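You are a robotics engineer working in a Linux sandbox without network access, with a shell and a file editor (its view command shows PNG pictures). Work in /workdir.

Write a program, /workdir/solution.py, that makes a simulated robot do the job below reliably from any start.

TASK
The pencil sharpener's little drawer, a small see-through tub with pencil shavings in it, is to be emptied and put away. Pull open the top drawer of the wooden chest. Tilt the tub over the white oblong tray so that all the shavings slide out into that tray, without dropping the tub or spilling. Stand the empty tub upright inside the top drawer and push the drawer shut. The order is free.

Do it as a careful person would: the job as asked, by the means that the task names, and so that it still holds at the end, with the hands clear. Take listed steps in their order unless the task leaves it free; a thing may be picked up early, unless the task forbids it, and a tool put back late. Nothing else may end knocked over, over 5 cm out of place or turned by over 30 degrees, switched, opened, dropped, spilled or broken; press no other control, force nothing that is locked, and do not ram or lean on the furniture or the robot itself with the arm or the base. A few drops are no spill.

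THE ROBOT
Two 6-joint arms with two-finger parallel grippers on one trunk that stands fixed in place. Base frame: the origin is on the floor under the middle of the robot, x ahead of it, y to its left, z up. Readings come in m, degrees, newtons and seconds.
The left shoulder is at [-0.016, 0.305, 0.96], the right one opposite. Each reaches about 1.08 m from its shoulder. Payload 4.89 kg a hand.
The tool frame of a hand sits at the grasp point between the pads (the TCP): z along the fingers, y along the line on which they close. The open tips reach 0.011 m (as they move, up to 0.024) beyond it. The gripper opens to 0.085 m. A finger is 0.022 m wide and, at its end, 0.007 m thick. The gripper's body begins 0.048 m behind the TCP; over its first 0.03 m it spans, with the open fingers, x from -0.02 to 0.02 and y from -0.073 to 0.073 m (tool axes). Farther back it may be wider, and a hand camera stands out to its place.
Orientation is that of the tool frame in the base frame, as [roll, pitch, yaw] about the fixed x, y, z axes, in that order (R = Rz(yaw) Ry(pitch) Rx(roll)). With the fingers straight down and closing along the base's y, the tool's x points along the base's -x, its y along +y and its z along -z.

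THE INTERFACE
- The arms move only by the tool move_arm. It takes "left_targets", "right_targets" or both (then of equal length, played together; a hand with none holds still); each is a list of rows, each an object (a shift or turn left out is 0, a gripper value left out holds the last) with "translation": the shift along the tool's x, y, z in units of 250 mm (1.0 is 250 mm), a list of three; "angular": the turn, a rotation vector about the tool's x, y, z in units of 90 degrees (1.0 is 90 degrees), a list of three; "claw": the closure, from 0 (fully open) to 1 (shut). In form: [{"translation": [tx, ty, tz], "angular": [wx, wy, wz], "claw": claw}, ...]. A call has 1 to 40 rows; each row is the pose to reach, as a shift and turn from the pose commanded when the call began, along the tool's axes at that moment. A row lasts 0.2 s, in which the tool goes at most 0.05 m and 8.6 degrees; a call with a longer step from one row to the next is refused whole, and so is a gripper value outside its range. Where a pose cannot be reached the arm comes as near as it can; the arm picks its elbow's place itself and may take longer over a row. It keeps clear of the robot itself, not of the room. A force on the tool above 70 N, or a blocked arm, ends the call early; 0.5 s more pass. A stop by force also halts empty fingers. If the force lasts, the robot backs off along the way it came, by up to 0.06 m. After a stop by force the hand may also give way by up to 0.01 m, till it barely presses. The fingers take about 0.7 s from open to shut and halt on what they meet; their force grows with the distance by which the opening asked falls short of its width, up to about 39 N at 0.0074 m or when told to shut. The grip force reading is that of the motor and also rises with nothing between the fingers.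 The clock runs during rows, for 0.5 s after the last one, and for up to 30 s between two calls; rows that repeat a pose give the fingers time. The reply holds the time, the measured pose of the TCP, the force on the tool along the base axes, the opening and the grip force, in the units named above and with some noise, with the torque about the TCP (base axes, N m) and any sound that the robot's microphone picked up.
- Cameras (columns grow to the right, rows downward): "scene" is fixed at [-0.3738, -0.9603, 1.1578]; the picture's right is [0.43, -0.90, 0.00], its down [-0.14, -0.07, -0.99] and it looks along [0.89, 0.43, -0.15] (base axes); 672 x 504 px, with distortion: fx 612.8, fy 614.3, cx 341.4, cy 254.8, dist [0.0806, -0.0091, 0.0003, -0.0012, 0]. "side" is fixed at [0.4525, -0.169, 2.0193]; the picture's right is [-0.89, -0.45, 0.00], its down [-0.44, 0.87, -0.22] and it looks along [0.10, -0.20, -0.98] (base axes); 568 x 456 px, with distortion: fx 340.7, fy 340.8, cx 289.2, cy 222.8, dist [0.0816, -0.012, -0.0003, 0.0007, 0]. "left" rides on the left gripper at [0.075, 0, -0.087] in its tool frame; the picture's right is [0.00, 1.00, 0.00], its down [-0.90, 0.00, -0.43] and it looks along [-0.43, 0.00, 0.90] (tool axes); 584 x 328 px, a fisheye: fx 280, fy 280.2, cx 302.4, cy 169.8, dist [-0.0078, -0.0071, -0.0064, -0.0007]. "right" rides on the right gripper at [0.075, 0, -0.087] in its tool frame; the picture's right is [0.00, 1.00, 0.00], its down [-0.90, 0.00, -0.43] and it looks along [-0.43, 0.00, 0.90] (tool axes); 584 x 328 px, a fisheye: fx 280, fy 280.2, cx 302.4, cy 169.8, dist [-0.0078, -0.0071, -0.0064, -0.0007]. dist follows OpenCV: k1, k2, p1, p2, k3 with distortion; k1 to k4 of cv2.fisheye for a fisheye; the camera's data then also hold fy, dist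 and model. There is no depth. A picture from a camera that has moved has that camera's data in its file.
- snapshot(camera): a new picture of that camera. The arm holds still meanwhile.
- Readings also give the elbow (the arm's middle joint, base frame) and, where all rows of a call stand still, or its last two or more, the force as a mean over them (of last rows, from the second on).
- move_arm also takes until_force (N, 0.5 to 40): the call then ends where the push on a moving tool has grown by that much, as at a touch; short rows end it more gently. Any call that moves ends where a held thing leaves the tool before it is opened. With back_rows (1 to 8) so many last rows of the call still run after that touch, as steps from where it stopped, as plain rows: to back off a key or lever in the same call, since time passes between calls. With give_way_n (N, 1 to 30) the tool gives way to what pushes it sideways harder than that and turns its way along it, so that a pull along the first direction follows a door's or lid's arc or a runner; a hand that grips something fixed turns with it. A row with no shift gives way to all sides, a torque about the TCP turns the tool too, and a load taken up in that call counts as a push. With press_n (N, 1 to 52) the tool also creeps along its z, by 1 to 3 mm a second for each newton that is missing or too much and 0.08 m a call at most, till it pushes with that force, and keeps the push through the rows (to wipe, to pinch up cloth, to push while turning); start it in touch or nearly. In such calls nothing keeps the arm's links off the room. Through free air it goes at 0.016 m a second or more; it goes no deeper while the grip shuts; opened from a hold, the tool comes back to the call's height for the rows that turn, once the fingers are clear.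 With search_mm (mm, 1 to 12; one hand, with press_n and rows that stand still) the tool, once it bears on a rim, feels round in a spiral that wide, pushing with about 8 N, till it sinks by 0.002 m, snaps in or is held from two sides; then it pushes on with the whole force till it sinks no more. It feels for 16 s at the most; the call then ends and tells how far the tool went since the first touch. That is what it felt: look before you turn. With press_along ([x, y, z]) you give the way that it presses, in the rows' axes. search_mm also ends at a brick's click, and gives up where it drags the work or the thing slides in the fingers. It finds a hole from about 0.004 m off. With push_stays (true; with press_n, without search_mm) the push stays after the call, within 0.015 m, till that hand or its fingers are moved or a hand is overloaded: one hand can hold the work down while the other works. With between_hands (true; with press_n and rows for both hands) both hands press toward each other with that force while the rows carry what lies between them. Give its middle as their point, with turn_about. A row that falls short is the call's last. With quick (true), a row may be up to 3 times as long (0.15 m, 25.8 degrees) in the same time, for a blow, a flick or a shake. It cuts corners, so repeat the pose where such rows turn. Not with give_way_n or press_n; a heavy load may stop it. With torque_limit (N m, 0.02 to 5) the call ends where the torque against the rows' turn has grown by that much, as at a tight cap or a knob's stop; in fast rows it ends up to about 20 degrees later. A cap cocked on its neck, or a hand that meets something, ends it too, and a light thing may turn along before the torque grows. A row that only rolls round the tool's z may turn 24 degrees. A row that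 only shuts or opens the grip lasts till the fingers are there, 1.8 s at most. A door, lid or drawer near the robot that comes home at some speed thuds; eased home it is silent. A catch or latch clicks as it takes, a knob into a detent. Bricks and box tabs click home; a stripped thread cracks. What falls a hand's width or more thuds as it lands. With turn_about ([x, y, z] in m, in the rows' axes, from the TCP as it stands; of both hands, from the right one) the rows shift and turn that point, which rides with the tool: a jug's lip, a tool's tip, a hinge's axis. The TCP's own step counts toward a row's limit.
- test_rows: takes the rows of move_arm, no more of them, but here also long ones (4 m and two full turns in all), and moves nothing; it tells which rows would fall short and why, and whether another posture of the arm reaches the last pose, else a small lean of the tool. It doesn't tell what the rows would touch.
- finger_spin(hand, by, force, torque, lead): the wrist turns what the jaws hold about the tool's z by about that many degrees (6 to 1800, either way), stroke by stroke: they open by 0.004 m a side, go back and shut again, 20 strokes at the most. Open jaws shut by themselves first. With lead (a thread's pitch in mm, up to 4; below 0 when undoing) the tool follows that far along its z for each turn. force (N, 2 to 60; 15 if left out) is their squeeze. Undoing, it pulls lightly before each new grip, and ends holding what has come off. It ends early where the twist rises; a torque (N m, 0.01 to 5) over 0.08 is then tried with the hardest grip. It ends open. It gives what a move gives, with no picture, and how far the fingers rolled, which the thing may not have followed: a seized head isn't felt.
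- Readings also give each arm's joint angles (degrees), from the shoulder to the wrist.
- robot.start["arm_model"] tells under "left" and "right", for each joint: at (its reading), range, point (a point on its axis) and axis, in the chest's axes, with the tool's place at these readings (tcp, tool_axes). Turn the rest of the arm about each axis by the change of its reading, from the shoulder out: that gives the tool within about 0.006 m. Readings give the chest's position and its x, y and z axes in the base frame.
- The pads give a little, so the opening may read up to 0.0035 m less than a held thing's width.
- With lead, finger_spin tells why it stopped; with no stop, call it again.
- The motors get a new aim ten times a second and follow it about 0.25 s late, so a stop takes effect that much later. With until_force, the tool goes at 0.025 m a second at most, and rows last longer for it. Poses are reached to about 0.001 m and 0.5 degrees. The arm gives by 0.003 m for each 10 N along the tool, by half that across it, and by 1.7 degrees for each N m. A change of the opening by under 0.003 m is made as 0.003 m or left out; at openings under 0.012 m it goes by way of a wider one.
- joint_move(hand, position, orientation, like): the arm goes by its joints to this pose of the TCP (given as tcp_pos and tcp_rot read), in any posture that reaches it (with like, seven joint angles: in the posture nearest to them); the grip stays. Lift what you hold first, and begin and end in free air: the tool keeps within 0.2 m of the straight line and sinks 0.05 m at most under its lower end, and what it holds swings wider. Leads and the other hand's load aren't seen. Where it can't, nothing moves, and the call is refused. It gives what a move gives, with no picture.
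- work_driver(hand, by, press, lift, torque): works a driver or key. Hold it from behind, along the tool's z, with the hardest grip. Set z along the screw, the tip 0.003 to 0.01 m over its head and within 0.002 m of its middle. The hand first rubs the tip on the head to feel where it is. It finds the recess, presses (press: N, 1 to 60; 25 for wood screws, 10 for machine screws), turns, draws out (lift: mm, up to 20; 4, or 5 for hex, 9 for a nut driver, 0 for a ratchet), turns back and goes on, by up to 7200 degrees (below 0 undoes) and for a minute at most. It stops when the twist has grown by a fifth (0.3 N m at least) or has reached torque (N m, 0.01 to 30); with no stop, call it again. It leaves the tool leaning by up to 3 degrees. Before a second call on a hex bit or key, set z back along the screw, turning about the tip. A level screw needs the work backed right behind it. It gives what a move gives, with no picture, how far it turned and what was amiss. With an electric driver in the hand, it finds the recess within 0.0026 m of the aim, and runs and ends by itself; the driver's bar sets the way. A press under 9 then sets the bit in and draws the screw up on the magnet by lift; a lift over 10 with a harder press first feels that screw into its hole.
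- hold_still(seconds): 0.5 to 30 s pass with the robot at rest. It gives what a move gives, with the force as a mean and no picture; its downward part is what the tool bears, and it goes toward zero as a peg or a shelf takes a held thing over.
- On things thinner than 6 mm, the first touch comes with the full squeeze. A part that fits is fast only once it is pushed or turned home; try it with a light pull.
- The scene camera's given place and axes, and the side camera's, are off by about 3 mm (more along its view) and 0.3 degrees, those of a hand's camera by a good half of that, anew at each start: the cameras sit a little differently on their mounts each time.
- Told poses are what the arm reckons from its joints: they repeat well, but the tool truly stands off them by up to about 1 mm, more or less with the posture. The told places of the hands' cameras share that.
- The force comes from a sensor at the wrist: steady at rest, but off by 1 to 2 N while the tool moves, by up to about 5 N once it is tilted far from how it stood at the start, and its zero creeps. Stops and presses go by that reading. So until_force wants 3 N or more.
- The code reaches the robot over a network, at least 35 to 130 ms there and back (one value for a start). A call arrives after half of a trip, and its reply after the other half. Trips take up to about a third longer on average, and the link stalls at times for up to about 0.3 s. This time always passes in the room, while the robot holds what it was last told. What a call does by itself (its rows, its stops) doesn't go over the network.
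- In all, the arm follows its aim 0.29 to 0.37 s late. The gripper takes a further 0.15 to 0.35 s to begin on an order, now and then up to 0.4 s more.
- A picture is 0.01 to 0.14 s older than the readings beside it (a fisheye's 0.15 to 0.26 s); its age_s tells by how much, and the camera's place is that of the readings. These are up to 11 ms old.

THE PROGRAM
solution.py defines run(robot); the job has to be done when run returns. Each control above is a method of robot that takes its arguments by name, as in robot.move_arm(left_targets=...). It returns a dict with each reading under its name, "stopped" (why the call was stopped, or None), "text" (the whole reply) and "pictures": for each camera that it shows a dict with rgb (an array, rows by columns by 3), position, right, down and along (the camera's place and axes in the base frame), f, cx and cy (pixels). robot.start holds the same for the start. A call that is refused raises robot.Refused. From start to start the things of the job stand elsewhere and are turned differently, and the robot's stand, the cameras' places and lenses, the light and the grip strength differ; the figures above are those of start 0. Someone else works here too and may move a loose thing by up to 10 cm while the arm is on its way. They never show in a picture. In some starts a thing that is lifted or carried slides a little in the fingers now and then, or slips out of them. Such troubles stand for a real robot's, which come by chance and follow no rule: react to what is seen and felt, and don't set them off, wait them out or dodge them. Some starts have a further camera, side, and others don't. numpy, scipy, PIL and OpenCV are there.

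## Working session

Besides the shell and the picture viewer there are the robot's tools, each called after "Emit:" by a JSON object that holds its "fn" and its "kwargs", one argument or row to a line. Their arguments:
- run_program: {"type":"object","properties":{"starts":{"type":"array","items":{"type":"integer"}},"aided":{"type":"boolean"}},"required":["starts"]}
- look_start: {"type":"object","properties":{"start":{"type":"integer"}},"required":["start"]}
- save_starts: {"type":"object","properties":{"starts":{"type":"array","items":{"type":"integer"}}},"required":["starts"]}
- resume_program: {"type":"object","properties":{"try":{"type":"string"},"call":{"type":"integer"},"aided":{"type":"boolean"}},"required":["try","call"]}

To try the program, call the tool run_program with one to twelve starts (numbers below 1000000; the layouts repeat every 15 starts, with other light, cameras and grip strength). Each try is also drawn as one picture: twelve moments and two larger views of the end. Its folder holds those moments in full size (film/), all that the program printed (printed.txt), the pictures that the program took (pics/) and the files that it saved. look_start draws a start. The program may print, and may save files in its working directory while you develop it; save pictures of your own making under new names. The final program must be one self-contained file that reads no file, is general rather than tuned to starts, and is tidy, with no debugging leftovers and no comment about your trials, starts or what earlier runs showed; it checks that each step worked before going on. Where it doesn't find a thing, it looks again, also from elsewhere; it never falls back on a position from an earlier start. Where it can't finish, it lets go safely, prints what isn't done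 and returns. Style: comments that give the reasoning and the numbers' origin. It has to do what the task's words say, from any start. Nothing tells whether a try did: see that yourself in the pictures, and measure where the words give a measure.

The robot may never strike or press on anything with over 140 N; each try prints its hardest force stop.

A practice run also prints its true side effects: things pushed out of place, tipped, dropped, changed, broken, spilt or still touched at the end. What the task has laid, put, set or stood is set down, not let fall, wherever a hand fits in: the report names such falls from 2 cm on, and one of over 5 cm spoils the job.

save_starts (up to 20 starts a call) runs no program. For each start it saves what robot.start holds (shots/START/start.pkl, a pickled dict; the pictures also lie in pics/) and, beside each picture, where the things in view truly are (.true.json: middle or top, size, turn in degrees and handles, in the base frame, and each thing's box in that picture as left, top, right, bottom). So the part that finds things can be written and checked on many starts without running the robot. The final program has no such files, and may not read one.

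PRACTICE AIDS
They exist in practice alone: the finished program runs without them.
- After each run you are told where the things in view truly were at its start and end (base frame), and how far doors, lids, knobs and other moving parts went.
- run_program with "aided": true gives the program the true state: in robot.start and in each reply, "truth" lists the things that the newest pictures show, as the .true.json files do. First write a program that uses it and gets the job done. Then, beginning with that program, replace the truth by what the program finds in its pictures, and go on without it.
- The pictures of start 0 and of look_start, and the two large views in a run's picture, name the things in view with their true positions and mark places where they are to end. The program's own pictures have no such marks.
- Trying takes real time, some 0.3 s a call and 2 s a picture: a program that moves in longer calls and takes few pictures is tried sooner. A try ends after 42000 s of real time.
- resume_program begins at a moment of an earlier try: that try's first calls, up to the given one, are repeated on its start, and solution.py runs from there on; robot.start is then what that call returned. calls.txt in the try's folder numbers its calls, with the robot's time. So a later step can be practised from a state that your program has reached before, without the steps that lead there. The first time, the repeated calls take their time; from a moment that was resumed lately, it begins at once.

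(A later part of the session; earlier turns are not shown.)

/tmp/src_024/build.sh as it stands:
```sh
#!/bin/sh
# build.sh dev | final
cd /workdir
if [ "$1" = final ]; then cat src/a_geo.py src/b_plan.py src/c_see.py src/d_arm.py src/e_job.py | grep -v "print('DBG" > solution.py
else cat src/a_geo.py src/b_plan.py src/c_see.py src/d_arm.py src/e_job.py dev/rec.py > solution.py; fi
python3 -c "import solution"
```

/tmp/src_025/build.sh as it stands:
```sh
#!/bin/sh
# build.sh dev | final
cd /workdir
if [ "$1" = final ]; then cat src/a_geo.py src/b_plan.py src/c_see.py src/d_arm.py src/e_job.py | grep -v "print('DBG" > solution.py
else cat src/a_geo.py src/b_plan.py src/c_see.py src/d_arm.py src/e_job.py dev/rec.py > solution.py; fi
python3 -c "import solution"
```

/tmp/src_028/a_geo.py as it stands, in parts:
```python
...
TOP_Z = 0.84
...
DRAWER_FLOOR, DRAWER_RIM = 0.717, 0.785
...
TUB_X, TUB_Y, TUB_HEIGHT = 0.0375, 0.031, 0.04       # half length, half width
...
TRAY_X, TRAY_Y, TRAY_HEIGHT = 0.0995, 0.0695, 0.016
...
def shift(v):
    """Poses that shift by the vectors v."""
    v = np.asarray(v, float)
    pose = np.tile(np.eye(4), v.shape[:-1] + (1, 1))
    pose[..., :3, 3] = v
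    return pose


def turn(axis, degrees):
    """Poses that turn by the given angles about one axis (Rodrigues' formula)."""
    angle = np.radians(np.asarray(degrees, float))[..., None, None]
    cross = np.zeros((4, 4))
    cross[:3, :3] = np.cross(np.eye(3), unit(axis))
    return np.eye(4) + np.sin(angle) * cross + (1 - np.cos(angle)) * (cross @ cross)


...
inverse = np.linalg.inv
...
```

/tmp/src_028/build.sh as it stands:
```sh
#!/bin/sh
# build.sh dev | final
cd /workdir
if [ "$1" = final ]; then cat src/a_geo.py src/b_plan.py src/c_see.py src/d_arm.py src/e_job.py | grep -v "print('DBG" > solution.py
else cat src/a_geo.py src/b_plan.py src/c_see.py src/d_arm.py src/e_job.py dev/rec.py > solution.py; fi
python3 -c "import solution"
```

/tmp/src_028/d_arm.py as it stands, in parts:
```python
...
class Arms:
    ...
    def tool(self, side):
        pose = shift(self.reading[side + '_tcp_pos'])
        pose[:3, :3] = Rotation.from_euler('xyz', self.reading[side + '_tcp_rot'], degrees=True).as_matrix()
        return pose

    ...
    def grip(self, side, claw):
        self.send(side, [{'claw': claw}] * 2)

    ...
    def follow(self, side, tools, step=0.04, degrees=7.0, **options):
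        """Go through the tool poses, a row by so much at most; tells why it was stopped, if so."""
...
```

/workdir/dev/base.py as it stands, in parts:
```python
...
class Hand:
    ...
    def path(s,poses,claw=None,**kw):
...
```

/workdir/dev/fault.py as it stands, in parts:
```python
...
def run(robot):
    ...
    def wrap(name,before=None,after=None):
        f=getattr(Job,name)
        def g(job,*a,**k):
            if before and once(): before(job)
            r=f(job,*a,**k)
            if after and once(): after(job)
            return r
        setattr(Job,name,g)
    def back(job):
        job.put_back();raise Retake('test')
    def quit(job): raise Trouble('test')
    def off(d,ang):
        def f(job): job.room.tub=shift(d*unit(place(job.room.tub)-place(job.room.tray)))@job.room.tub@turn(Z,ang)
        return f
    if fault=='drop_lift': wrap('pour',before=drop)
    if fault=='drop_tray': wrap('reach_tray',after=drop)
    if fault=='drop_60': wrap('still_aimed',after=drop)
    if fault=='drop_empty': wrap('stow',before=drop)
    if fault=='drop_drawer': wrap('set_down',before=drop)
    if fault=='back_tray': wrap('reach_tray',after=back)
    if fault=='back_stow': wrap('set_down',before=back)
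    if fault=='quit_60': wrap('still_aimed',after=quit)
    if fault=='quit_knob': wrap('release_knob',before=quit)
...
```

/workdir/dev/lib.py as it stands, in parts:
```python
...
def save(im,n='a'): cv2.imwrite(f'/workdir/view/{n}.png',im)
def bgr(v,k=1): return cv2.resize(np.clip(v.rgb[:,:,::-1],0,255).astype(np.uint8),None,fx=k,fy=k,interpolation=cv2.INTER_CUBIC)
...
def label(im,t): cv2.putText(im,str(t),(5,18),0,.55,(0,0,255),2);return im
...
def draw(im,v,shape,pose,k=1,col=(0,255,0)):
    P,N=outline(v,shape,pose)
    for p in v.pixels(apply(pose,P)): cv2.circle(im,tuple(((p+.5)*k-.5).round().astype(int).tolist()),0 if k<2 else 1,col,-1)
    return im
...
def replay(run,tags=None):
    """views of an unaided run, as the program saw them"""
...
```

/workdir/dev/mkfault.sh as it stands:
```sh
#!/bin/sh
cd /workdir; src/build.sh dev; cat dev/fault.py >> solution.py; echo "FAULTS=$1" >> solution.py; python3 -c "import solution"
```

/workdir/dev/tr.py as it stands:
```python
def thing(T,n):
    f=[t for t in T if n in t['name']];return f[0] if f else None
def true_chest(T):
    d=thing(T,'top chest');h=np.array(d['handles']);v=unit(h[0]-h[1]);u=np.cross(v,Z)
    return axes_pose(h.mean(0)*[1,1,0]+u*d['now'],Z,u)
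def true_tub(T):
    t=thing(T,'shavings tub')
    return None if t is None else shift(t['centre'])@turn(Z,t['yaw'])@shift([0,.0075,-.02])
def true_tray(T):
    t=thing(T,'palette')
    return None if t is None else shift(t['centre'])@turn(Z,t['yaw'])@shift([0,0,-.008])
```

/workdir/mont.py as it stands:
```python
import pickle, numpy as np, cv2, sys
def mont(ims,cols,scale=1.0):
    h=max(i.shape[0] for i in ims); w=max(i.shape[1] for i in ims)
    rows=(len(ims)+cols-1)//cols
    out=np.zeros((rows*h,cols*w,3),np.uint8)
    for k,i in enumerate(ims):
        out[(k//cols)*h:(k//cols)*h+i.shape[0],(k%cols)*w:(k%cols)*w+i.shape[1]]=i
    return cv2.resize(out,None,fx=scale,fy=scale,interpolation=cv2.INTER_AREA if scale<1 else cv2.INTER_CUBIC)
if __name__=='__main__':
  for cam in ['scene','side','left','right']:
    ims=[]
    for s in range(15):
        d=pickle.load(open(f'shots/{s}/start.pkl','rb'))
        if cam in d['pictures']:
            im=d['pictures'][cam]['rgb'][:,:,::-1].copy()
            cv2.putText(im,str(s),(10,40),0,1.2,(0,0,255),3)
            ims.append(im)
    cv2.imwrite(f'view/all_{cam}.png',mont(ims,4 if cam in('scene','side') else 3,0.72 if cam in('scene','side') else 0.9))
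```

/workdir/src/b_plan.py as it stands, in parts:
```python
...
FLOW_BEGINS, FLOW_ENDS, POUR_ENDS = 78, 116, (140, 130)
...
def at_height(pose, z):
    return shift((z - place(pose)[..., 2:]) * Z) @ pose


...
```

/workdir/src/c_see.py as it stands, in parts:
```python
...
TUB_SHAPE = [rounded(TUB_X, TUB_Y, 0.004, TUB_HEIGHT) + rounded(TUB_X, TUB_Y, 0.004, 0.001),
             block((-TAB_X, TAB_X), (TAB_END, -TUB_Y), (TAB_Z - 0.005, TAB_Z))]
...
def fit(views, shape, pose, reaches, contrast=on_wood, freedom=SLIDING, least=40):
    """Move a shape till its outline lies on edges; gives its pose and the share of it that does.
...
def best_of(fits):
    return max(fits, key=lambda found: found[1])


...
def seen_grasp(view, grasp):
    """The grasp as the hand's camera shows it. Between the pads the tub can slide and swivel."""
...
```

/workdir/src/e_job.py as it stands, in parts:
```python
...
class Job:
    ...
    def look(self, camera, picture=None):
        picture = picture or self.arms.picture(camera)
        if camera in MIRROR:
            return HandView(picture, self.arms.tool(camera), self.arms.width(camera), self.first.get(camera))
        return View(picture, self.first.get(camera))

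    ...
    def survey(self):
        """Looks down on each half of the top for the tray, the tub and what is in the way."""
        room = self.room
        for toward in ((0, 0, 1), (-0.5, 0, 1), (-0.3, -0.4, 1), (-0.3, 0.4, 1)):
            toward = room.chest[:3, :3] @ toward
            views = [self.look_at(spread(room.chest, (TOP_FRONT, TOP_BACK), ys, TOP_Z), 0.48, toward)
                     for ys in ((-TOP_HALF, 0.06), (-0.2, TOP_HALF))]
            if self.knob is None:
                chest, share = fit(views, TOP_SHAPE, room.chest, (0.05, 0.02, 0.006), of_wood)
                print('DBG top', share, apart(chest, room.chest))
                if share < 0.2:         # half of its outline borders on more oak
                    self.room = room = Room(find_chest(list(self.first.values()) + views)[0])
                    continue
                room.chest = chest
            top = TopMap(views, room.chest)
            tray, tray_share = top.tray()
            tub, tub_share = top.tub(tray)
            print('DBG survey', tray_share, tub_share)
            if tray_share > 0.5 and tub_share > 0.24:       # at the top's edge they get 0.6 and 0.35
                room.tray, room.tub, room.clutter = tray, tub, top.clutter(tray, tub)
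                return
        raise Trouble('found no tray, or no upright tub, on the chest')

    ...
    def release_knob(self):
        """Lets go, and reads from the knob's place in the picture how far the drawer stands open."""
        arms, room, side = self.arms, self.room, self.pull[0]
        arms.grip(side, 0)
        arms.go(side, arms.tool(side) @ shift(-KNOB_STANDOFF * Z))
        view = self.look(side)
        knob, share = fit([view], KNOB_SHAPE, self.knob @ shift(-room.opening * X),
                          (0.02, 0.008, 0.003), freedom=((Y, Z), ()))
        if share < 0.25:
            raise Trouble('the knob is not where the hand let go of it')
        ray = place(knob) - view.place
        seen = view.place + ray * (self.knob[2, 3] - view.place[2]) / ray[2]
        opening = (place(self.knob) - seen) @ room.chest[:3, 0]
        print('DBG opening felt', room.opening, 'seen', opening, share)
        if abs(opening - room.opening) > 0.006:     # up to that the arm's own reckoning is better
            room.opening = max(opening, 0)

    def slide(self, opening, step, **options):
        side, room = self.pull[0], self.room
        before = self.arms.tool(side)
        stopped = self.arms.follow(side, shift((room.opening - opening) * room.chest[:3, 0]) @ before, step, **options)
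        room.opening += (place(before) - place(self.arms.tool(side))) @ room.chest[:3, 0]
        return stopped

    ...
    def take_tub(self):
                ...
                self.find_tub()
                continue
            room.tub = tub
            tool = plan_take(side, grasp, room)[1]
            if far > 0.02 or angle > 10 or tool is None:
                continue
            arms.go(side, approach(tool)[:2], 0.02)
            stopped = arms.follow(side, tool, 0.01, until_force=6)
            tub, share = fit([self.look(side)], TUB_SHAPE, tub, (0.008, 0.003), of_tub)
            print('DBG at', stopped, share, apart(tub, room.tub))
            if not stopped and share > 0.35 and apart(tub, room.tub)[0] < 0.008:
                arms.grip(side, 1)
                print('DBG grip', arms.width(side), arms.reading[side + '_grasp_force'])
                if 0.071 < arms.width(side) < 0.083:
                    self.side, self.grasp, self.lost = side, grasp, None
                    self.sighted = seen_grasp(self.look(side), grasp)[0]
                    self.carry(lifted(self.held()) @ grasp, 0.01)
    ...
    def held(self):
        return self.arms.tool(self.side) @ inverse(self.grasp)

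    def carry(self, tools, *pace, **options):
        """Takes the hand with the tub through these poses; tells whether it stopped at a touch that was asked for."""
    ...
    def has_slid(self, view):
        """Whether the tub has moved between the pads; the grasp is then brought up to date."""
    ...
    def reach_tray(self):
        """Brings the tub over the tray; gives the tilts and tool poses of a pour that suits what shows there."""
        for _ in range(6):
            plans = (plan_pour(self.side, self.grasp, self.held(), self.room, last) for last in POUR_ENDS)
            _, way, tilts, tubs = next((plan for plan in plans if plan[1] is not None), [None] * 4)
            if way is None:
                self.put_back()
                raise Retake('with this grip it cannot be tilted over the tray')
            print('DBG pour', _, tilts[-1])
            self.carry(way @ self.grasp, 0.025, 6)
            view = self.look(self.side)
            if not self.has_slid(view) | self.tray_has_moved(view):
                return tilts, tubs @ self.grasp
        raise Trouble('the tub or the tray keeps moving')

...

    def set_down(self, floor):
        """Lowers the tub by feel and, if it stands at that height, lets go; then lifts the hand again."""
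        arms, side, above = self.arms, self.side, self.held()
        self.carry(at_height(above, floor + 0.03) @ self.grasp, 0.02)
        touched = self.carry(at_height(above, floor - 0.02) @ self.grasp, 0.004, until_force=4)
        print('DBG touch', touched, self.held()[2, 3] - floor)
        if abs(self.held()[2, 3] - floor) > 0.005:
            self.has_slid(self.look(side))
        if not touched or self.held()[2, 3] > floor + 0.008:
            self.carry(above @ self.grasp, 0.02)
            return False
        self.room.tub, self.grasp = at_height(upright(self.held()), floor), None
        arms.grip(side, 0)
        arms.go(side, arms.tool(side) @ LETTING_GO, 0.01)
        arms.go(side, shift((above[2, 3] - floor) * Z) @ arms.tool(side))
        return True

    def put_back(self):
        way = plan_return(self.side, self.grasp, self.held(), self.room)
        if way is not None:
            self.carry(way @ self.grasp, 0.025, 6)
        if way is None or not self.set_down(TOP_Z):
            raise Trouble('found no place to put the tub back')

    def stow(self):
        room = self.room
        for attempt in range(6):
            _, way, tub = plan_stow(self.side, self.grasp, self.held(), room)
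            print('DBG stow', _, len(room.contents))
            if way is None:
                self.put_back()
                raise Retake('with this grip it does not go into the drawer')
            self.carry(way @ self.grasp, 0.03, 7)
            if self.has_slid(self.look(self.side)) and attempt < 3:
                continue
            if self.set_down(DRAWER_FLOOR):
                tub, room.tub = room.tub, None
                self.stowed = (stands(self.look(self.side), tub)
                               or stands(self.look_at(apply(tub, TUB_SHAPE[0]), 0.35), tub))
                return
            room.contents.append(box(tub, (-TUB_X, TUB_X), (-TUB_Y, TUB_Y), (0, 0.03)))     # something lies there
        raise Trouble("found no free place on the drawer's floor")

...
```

```bash
cd /workdir; for s in 15 17 20 27; do echo == $s; grep -A40 " grip 0.07" runs/031_start$s/out.txt | cut -c1-230; done; grep -h -A5 fallen runs/031*/out.txt | cut -c1-100
```

```text
== 15
67 grip 0.076 39.300
70 pour 0.159 140.000
75 held 0.899 0.0000 0.0000 0.076
75 tray 0.891 (0.0025 0.187)
83 aimed 0.921
83 held 0.773 0.028 -1.992 0.076
86 pour 0.101 140.000
90 held 0.870 0.0009 2.088 0.076
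90 tray 0.877 (0.0025 0.187)
94 aimed 0.889
94 held 0.961 0.0005 0.730 0.076
104 held 0.982 0.0011 1.013 0.076
104 left 0.0000
110 stow 0 3
118 held 0.903 0.0011 1.245 0.076
125 touch True 0.0017
131 stands 0.536 (0.0021 0.845)
143 knob grip 0.034 (4.000 0.0000 -1.500)
150 REPLY right 0.034 ['heard: click']
150 pushed 0.0001 heard: click
154 opening felt 0.0000 seen 0.0007 0.394
158 The tub is emptied and stands in the shut drawer.
== 17
== 20
70 grip 0.076 31.500
73 pour 0.353 140.000
78 held 0.958 0.0011 1.785 0.076
78 tray 0.730 (0.0025 0.0000)
82 aimed 0.944
82 held 0.950 0.0025 1.292 0.076
92 held 0.967 0.0025 1.297 0.076
92 left 0.0005
102 stow 0 3
107 held 0.794 0.024 -6.980 0.077
107 stow 0 3
110 held 0.914 0.0013 -0.155 0.077
115 touch True 0.029
115 held 0.433 0.0053 11.840 0.076
118 REPLY left 0.076 ['stops so far: 1, the hardest at 130 N']
118 stow 0 4
125 REPLY left 0.076 ['stops so far: 1, the hardest at 130 N']
125 held 0.392 0.0049 11.830 0.076
128 REPLY left 0.076 ['stops so far: 1, the hardest at 130 N']
132 REPLY left 0.076 ['stops so far: 1, the hardest at 130 N']
132 touch False -0.0196
132 held 0.336 0.0062 11.666 0.076
135 REPLY left 0.076 ['stops so far: 1, the hardest at 130 N']
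135 stow 0.385 5
142 REPLY left 0.076 ['stops so far: 1, the hardest at 130 N']
142 held 0.550 0.031 19.581 0.076
145 REPLY left 0.076 ['stops so far: 1, the hardest at 130 N']
149 REPLY left 0.076 ['stops so far: 1, the hardest at 130 N']
149 touch False -0.0200
149 held 0.459 0.0048 12.264 0.076
153 REPLY left 0.076 ['stops so far: 1, the hardest at 130 N']
153 stow inf 6
158 REPLY left 0.076 ['stops so far: 1, the hardest at 130 N']
160 REPLY left 0.076 ['stops so far: 1, the hardest at 130 N']
164 REPLY left 0.076 ['the left forearm leant on something, up to 10 N', 'stops so far: 1, the hardest at 130 N']
164 touch False -0.0184
164 held 0.485 0.0048 11.337 0.076
166 REPLY left 0.076 ['the left forearm leant on something, up to 10 N', 'stops so far: 1, the hardest at 130 N']
166 Stopped: found no place to put the tub back
168 REPLY left 0.076 ['stops so far: 1, the hardest at 130 N']
170 REPLY left 0.076 ['stops so far: 1, the hardest at 130 N']
== 27
77 grip 0.076 24.400
80 pour 0.427 140.000
90 held 0.720 0.027 7.803 0.077
90 tray 0.177 (0.029 7.495)
90 tray search 0.804 (0.050 18.129)
90 pour 1.528 140.000
93 held 0.880 0.0026 8.326 0.077
93 tray 0.851 (0.0026 0.187)
93 pour 2.837 140.000
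96 held 0.947 0.0006 -0.438 0.077
96 tray 0.794 (0.0023 0.468)
100 aimed 0.951
100 held 0.960 0.0001 1.263 0.077
113 held 0.934 0.0001 0.871 0.077
113 left 0.0000
119 stow 0 3
126 held 0.927 0.0004 1.748 0.077
133 touch True 0.0023
138 stands 0.517 (0.0039 1.056)
151 knob grip 0.034 (-0.100 5.700 2.100)
159 REPLY right 0.034 ['heard: click']
159 pushed -0.0010 heard: click
162 opening felt 0.0000 seen -0.0003 0.554
167 The tub is emptied and stands in the shut drawer.
106 fallen 0.907 (0.968 -0.276 0.852) 166.924 20.488
106 pick 1.605 right 180.000 134.000
127 near 0.458 0.0009 0.141
132 at None 0.723 (0.0010 0.915)
134 grip 0.078 22.300
137 pour 0.375 140.000
--
133 fallen 0.714 (0.630 -0.0014 0.717) -159.162 0.704
133 pick 1.161 left 90.000 142.000
150 near 0.351 0.0012 0.211
156 at None 0.495 (0.0011 0.422)
158 grip 0.076 29.300
163 stow 0 3
--
88 fallen 0.940 (1.025 -0.229 0.840) 6.112 2.665
88 pick 4.409 right 0.0000 126.000
99 near 0.806 0.0002 0.0000
104 at None 0.894 (0.0004 0.0000)
107 grip 0.078 30.400
109 pour 0.632 140.000
--
132 fallen 0.705 (0.511 -0.470 0.715) -1.579 2.400
132 pick 0.806 right -90.000 134.000
143 near 0.350 0.0024 1.056
148 at None 0.365 (0.0010 0.211)
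151 grip 0.076 32.900
156 stow 0.272 3
--
107 fallen 0.816 (0.940 0.0176 0.853) 99.576 13.525
107 pick 1.136 left -90.000 126.000
129 near 0.440 0.0013 0.282
134 at None 0.505 (0.0010 0.141)
136 grip 0.076 37.300
138 pour 0.739 140.000
```

```bash
cd /workdir; python3 - <<'E'
import sys;sys.path.insert(0,'dev')
from lib import *
ims=[]
for s in (15,17,20,27):
    L=[l for l in replay(f'031_start{s}') if l[3]['grasp'] is not None and l[3]['sighted'] is not None]
    for t,c,v,r in {15:L[:3],17:L[2:5],20:L[2:5],27:L[:3]}[s]:
        im=bgr(v);draw(im,v,TUB_SHAPE,v.tool@inverse(seen_grasp(v,r['sighted'])[0]));ims.append(label(im,f"{s} {t} {r['clock']:.0f}"))
save(mont(ims,3,.85))
E
```

```text
(no output)
```

View /workdir/view/a.png

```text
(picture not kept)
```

```bash
cd /workdir; tail -12 runs/031_start17/out.txt | cut -c1-150; grep -n "" runs/031_start20/calls.txt | sed -n 40,52p | cut -c1-260; grep -n CARRY_Z src/*.py; cat dev/study2.py
```

```text
94 held 0.991 0.0006 -0.282 0.080
94 left 0.0000
103 stow 0 3
108 held 0.737 0.0074 -7.019 0.066
108 stow inf 3
120 touch True 0.024
120 held 0.804 0.0012 -2.875 0.066
122 Stopped: found no place to put the tub back
128 touch True 0.024
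128 held 0.793 0.0005 -3.375 0.066
129 Stopped: found no place to put the tub back
129 Not done: standing it upright in the top drawer; pushing the drawer shut
40:40 102.3 s move_arm
41:41 106.7 s move_arm
42:42 106.8 s snapshot
43:43 109.5 s move_arm
44:44 109.6 s snapshot
45:45 112.7 s move_arm
46:46 114.1 s move_arm
47:47 115.1 s hold_still
48:48 115.2 s snapshot
49:49 118.2 s move_arm
50:50 124.7 s move_arm
51:51 124.8 s snapshot
52:52 127.9 s move_arm
src/b_plan.py:150:CARRY_Z = TOP_Z + TRAY_HEIGHT + 0.016       # the tub's foot just clears the tray's rim
src/b_plan.py:214:    heights = np.interp(tilts, [FLOW_BEGINS, FLOW_ENDS], [CARRY_Z - TOP_Z, 0.036]) - lowest
src/b_plan.py:264:    return shift((CARRY_Z - apply(tub, TUB_BALLS[:, :3])[:, 2].min()) * Z) @ tub
src/b_plan.py:327:    down = np.stack([at_height(tubs, z) @ grasp for z in np.linspace(CARRY_Z, DRAWER_FLOOR - 0.003, 7)], 1)
src/b_plan.py:340:            way = plan_carry(side, grasp, start, at_height(tubs[k], CARRY_Z), boxes)[1]
import sys;sys.path.insert(0,'/workdir/dev')
from study import *
import os
# planner on the rooms as they were seen, with the clutter's margin raised by argv[2]
for f in sorted(glob.glob('/workdir/runs/'+sys.argv[1]))[int(sys.argv[3])::2]:
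    r=[r['room'] for t,c,p,r in pickle.load(open(f+'/log.pkl','rb')) if t=='take_tub'][0]
    room=Room(r['chest']);vars(room).update(r);m=float(sys.argv[2])
    room.clutter=[(b[0],b[1]+[m,m,.003*(m>0)]) for b in room.clutter]
    study(room,f.split('start')[1])
```

```bash
cd /workdir; python3 - <<'E'
def sub(p,a,b):
    s=open(p).read();assert s.count(a)==1,(a,s.count(a));open(p,'w').write(s.replace(a,b))
C,J,B='src/c_see.py','src/e_job.py','src/b_plan.py'
sub(B,'''CARRY_Z = TOP_Z + TRAY_HEIGHT + 0.016       # the tub's foot just clears the tray's rim
''','''# Carried at this height, a tub that slides in the jaws still clears the tray's rim,
# and one that slips out of them falls less than 0.05 m.
CARRY_Z = TOP_Z + 0.044
''')
sub(B,'[FLOW_BEGINS, FLOW_ENDS], [CARRY_Z - TOP_Z, 0.036]) - lowest','[0, FLOW_BEGINS, FLOW_ENDS], [CARRY_Z - TOP_Z, 2 * TRAY_HEIGHT, 0.036]) - lowest')
sub(J,'''            view = self.look(side)
            tub, share = best_of(fit([view], TUB_SHAPE, room.tub @ turn(Z, angle), (0.015, 0.005, 0.002), of_tub)''',
'''            view, contrast = self.look(side), of_tub if self.lost is None else on_anything
            tub, share = best_of(fit([view], TUB_SHAPE, room.tub @ turn(Z, angle), (0.015, 0.005, 0.002), contrast)''')
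sub(J,'(0.008, 0.003), of_tub)','(0.008, 0.003), contrast)')
sub(J,'''suits what shows there."""
''','''suits what shows there."""
        self.has_slid(self.look(self.side))
''')
sub(J,'''        room = self.room
        for attempt in range(6):
            _, way, tub''','''        room = self.room
        self.has_slid(self.look(self.side))
        for attempt in range(6):
            _, way, tub''')
sub(J,'''    def set_down(self, floor):
        """Lowers the tub by feel and, if it stands at that height, lets go; then lifts the hand again."""
        arms, side, above = self.arms, self.side, self.held()
        self.carry(at_height(above, floor + 0.03) @ self.grasp, 0.02)
''','''    def set_down(self, floor, within):
        """Lowers the tub by feel and, if it is borne that near the floor, lets go; then lifts the hand again."""
        arms, side, above = self.arms, self.side, self.held()
''')
sub(J,'> floor + 0.008:','> floor + within:')
sub(J,'''not self.set_down(TOP_Z):''','''not self.set_down(TOP_Z, TUB_HEIGHT):     # however far it has slid''')
sub(J,'''self.set_down(DRAWER_FLOOR):''','''self.set_down(DRAWER_FLOOR, 0.008):''')
E
src/build.sh dev; cat dev/study.py | head -40; (python3 dev/study2.py '02[689]*' 0 0 > /tmp/s0.txt & python3 dev/study2.py '02[689]*' 0 1 > /tmp/s1.txt; wait); cat /tmp/s0.txt /tmp/s1.txt | cut -c1-150
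```

```text
import sys,time,pickle,json,glob
for f in('a_geo','b_plan'): exec(open(f'/workdir/src/{f}.py').read())
np.set_printoptions(precision=3,suppress=True,linewidth=200)
def shot(s):
    d=pickle.load(open(f'/workdir/shots/{s}/start.pkl','rb'));T={}
    for f in glob.glob(f'/workdir/shots/{s}/pics/*.true.json'):
        for t in json.load(open(f))['things']: T[t['name']]=t
    d['truth']=list(T.values());return d
exec(open('/workdir/dev/tr.py').read())
def study(room,tag):
    t=time.time()
    try: side,y,g,d=plan_pull(room)
    except Trouble as e: print(tag,e);return
    room.opening=d;room.contents=room.contents or [box(room.drawer(),(.13,.25),(-.28,-.16),(.717,.747)),box(room.drawer(),(.11,.15),(.01,.07),(.717,.747))]
    s=f'{tag} pull {side} {y} tilt {180-lean(g):.0f} d {d:.2f} |'
    c,side,g=plan_pick(room)
    if side is None: print(s,'NO PICK',len(tub_grasps(room)),place(room.tub),heading(room.tub).round(),place(room.tray));return
    for last in POUR_ENDS:
        c2,way,tilts,tubs=plan_pour(side,g,lifted(plan_take(side,g,room)[1]@inverse(g)),room,last)
        if way is not None: break
    s+=f' last {last}'
    q=joints_for(side,tubs@g)
    dn=-tubs[18][2,:3]
    s+=f' pick {side} c {c:.2f} bear {heading(g):.0f} tilt {180-lean(g):.0f} pour c {c2:.2f} az {np.degrees(np.arctan2(dn[1],dn[0])):.0f} low {apply(tubs[[16,20,24]],TUB_BALLS[:,:3])[...,2].min(-1)-.84} carryz {place(way)[:,2].max()-.84:.3f} j3 {q[:,2].min():.0f}'
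    c3,way,tub=plan_stow(side,g,tubs[0],room)
    s+=' NO STOW' if way is None else f' stow {c3:.1f} {place(inverse(room.drawer())@tub)[:2]} {heading(inverse(room.chest)@tub@g):.0f}'
    print(s,f'{time.time()-t:.1f}s',flush=True)
def room_of(T):
    room=Room(true_chest(T));room.tub=true_tub(T);room.tray=true_tray(T)
    room.clutter=[box(room.chest,(.04,.44),(.09,.38),(.84,.91))]
    return room
def random_room(s):
    r=np.random.default_rng(s);room=room_of(shot(int(r.integers(15)))['truth'])
    while 1:
        room.tub=room.chest@shift([r.uniform(.05,.41),r.uniform(-.355,.0),.84])@turn(Z,r.uniform(0,360))
        room.tray=room.chest@shift([r.uniform(.1,.37),r.uniform(-.31,-.02),.84])@turn(Z,r.uniform(0,360))
        if box_distance(box(room.tray,(-.1,.1),(-.07,.07),(0,.1)),place(room.tub)[None])[0]>.062 and np.linalg.norm((place(room.tub)-SHOULDER)[:2])<1.05 and np.linalg.norm((place(room.tray)-SHOULDER)[:2])<1.10: return room
if __name__=='__main__':
    if len(sys.argv)==1:
        for s in range(15): study(room_of(shot(s)['truth']),s)
140 pull left -0.201 tilt 40 d 0.30 | last 140 pick left c 0.37 bear 90 tilt 54 pour c 0.37 az 45 low [0.033 0.035 0.078] carryz 0.045 j3 27 stow 0.0 
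142 pull left -0.201 tilt 32 d 0.29 | last 140 pick right c 1.67 bear 0 tilt 54 pour c 0.42 az 45 low [0.033 0.035 0.074] carryz 0.045 j3 37 stow 0.0 
144 pull right 0.201 tilt 50 d 0.24 | last 140 pick right c 0.82 bear -90 tilt 38 pour c 0.42 az -115 low [0.033 0.036 0.112] carryz 0.045 j3 29 stow 
146 pull left -0.201 tilt 40 d 0.30 | last 140 pick right c 0.56 bear -90 tilt 54 pour c 0.56 az -45 low [0.033 0.035 0.079] carryz 0.045 j3 30 stow 0
148 pull right -0.201 tilt 40 d 0.30 | last 140 pick right c 0.42 bear -90 tilt 54 pour c 0.42 az -45 low [0.033 0.035 0.078] carryz 0.045 j3 27 stow 
150 pull right 0.201 tilt 50 d 0.24 | last 140 pick right c 0.16 bear -90 tilt 54 pour c 0.16 az -45 low [0.033 0.035 0.082] carryz 0.045 j3 70 stow 0
152 pull left -0.201 tilt 40 d 0.30 | last 140 pick right c 1.39 bear 0 tilt 54 pour c 0.39 az 45 low [0.033 0.035 0.076] carryz 0.045 j3 37 stow 0.0 
154 pull left -0.201 tilt 40 d 0.30 | last 140 pick right c 4.35 bear 180 tilt 54 pour c 3.35 az -120 low [0.04  0.063 0.127] carryz 0.045 j3 12 stow 
156 pull left -0.201 tilt 32 d 0.30 | last 140 pick right c 0.83 bear 90 tilt 46 pour c 0.63 az 45 low [0.033 0.035 0.106] carryz 0.045 j3 25 stow 0.0
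159 pull right 0.201 tilt 50 d 0.24 | last 140 pick right c 0.84 bear -90 tilt 38 pour c 0.44 az -115 low [0.033 0.036 0.112] carryz 0.045 j3 29 stow 
163 pull right -0.201 tilt 40 d 0.30 | last 140 pick right c 0.41 bear -90 tilt 54 pour c 0.41 az -45 low [0.033 0.035 0.078] carryz 0.045 j3 27 stow 
165 pull right 0.201 tilt 50 d 0.24 | last 140 pick right c 0.16 bear -90 tilt 54 pour c 0.16 az -45 low [0.033 0.035 0.082] carryz 0.045 j3 71 stow 0
10686 pull left -0.201 tilt 32 d 0.30 | last 140 pick right c 0.62 bear 90 tilt 54 pour c 0.26 az 45 low [0.033 0.035 0.077] carryz 0.045 j3 39 stow 0
21700 pull left -0.201 tilt 40 d 0.30 | last 140 pick right c 2.47 bear 0 tilt 54 pour c 0.59 az 45 low [0.033 0.035 0.077] carryz 0.045 j3 31 stow 0.
32837 pull left -0.201 tilt 40 d 0.30 | last 140 pick right c 1.39 bear 0 tilt 54 pour c 0.39 az 45 low [0.033 0.035 0.076] carryz 0.045 j3 38 stow 0.
43919 pull right 0.201 tilt 46 d 0.22 | last 140 pick right c 0.59 bear -90 tilt 54 pour c 0.30 az -150 low [0.033 0.041 0.06 ] carryz 0.045 j3 42 sto
6249 pull right 0.201 tilt 50 d 0.24 | last 140 pick right c 0.80 bear -90 tilt 38 pour c 0.40 az -115 low [0.033 0.036 0.112] carryz 0.045 j3 30 stow
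8473 pull right -0.201 tilt 40 d 0.30 | last 140 pick right c 0.54 bear -90 tilt 54 pour c 0.41 az -45 low [0.033 0.035 0.078] carryz 0.045 j3 27 stow
141 pull left -0.201 tilt 32 d 0.30 | last 140 pick right c 0.78 bear 90 tilt 46 pour c 0.58 az 45 low [0.033 0.035 0.106] carryz 0.045 j3 27 stow 0.0
143 pull left -0.201 tilt 40 d 0.30 | last 140 pick right c 0.08 bear -90 tilt 54 pour c 0.08 az -45 low [0.033 0.035 0.077] carryz 0.045 j3 32 stow 0
145 pull left -0.201 tilt 40 d 0.30 | last 140 pick right c 2.71 bear 0 tilt 54 pour c 0.52 az 45 low [0.033 0.035 0.077] carryz 0.045 j3 32 stow 0.0 
147 pull left -0.201 tilt 32 d 0.29 | last 140 pick right c 0.72 bear -90 tilt 46 pour c 0.42 az -135 low [0.033 0.035 0.106] carryz 0.045 j3 36 stow 
149 pull right 0.201 tilt 46 d 0.22 | last 140 pick right c 0.59 bear -90 tilt 54 pour c 0.30 az -150 low [0.033 0.041 0.06 ] carryz 0.045 j3 42 stow 
151 pull left -0.201 tilt 40 d 0.30 | last 140 pick right c 0.56 bear -90 tilt 46 pour c 0.24 az -135 low [0.033 0.035 0.106] carryz 0.045 j3 38 stow 
153 pull left -0.201 tilt 40 d 0.30 | last 140 pick right c 3.14 bear -90 tilt 46 pour c 0.53 az -45 low [0.033 0.035 0.108] carryz 0.046 j3 56 stow 0
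155 pull left -0.201 tilt 40 d 0.30 | last 140 pick left c 0.33 bear 90 tilt 54 pour c 0.33 az 45 low [0.033 0.035 0.078] carryz 0.045 j3 28 stow 0.0 
157 pull right -0.201 tilt 40 d 0.30 | last 140 pick right c 1.69 bear 0 tilt 54 pour c 0.43 az 45 low [0.033 0.035 0.074] carryz 0.045 j3 38 stow 0.0
162 pull right -0.201 tilt 40 d 0.30 | last 140 pick right c 0.69 bear -90 tilt 46 pour c 0.42 az -135 low [0.033 0.035 0.106] carryz 0.045 j3 36 stow
164 pull right 0.201 tilt 46 d 0.22 | last 140 pick right c 0.58 bear -90 tilt 54 pour c 0.29 az -150 low [0.033 0.041 0.06 ] carryz 0.045 j3 42 stow 
166 pull left -0.201 tilt 40 d 0.30 | last 140 pick right c 0.77 bear -90 tilt 46 pour c 0.46 az -135 low [0.033 0.035 0.105] carryz 0.045 j3 38 stow 
2000 pull left -0.201 tilt 40 d 0.30 | last 140 pick left c 0.33 bear 90 tilt 54 pour c 0.33 az 45 low [0.033 0.035 0.078] carryz 0.045 j3 29 stow 0.0
3001 pull left -0.201 tilt 40 d 0.30 | last 140 pick right c 0.54 bear -90 tilt 46 pour c 0.24 az -135 low [0.033 0.035 0.106] carryz 0.045 j3 38 stow
4017 pull right -0.201 tilt 40 d 0.30 | last 140 pick right c 0.65 bear -90 tilt 46 pour c 0.43 az -135 low [0.033 0.035 0.106] carryz 0.045 j3 35 sto
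5123 pull left -0.201 tilt 40 d 0.30 | last 140 pick right c 0.09 bear -90 tilt 54 pour c 0.09 az -45 low [0.033 0.035 0.077] carryz 0.045 j3 31 stow 
7312 pull right -0.201 tilt 40 d 0.30 | last 140 pick right c 1.95 bear 0 tilt 54 pour c 0.51 az 45 low [0.033 0.035 0.074] carryz 0.045 j3 38 stow 0.
9554 pull right 0.201 tilt 46 d 0.22 | last 140 pick right c 0.59 bear -90 tilt 54 pour c 0.30 az -150 low [0.033 0.041 0.06 ] carryz 0.045 j3 42 stow
```

```bash
cd /workdir; python3 - <<'E'
def sub(p,a,b):
    s=open(p).read();assert s.count(a)==1,(a,s.count(a));open(p,'w').write(s.replace(a,b))
sub('dev/fault.py',"    if fault=='drop_lift'","""    def slide(job):
        a=job.arms;t=a.tool(job.side);a.follow(job.side,shift(-0.028*Z)@t,0.01);a.grip(job.side,0);a.grip(job.side,1);a.follow(job.side,t,0.01)
    if fault=='slide_lift': wrap('pour',before=slide)
    if fault=='slide_empty': wrap('stow',before=slide)
    if fault=='drop_lift'""")
E
dev/mkfault.sh "{0:'drop_tray',1:'drop_tray',2:'drop_empty',4:'slide_lift',5:'drop_empty',6:'drop_empty',7:'slide_lift',8:'drop_half',10:'slide_empty',11:'drop_tray',12:'drop_half',14:'drop_drawer'}"
```

```text
(no output)
```

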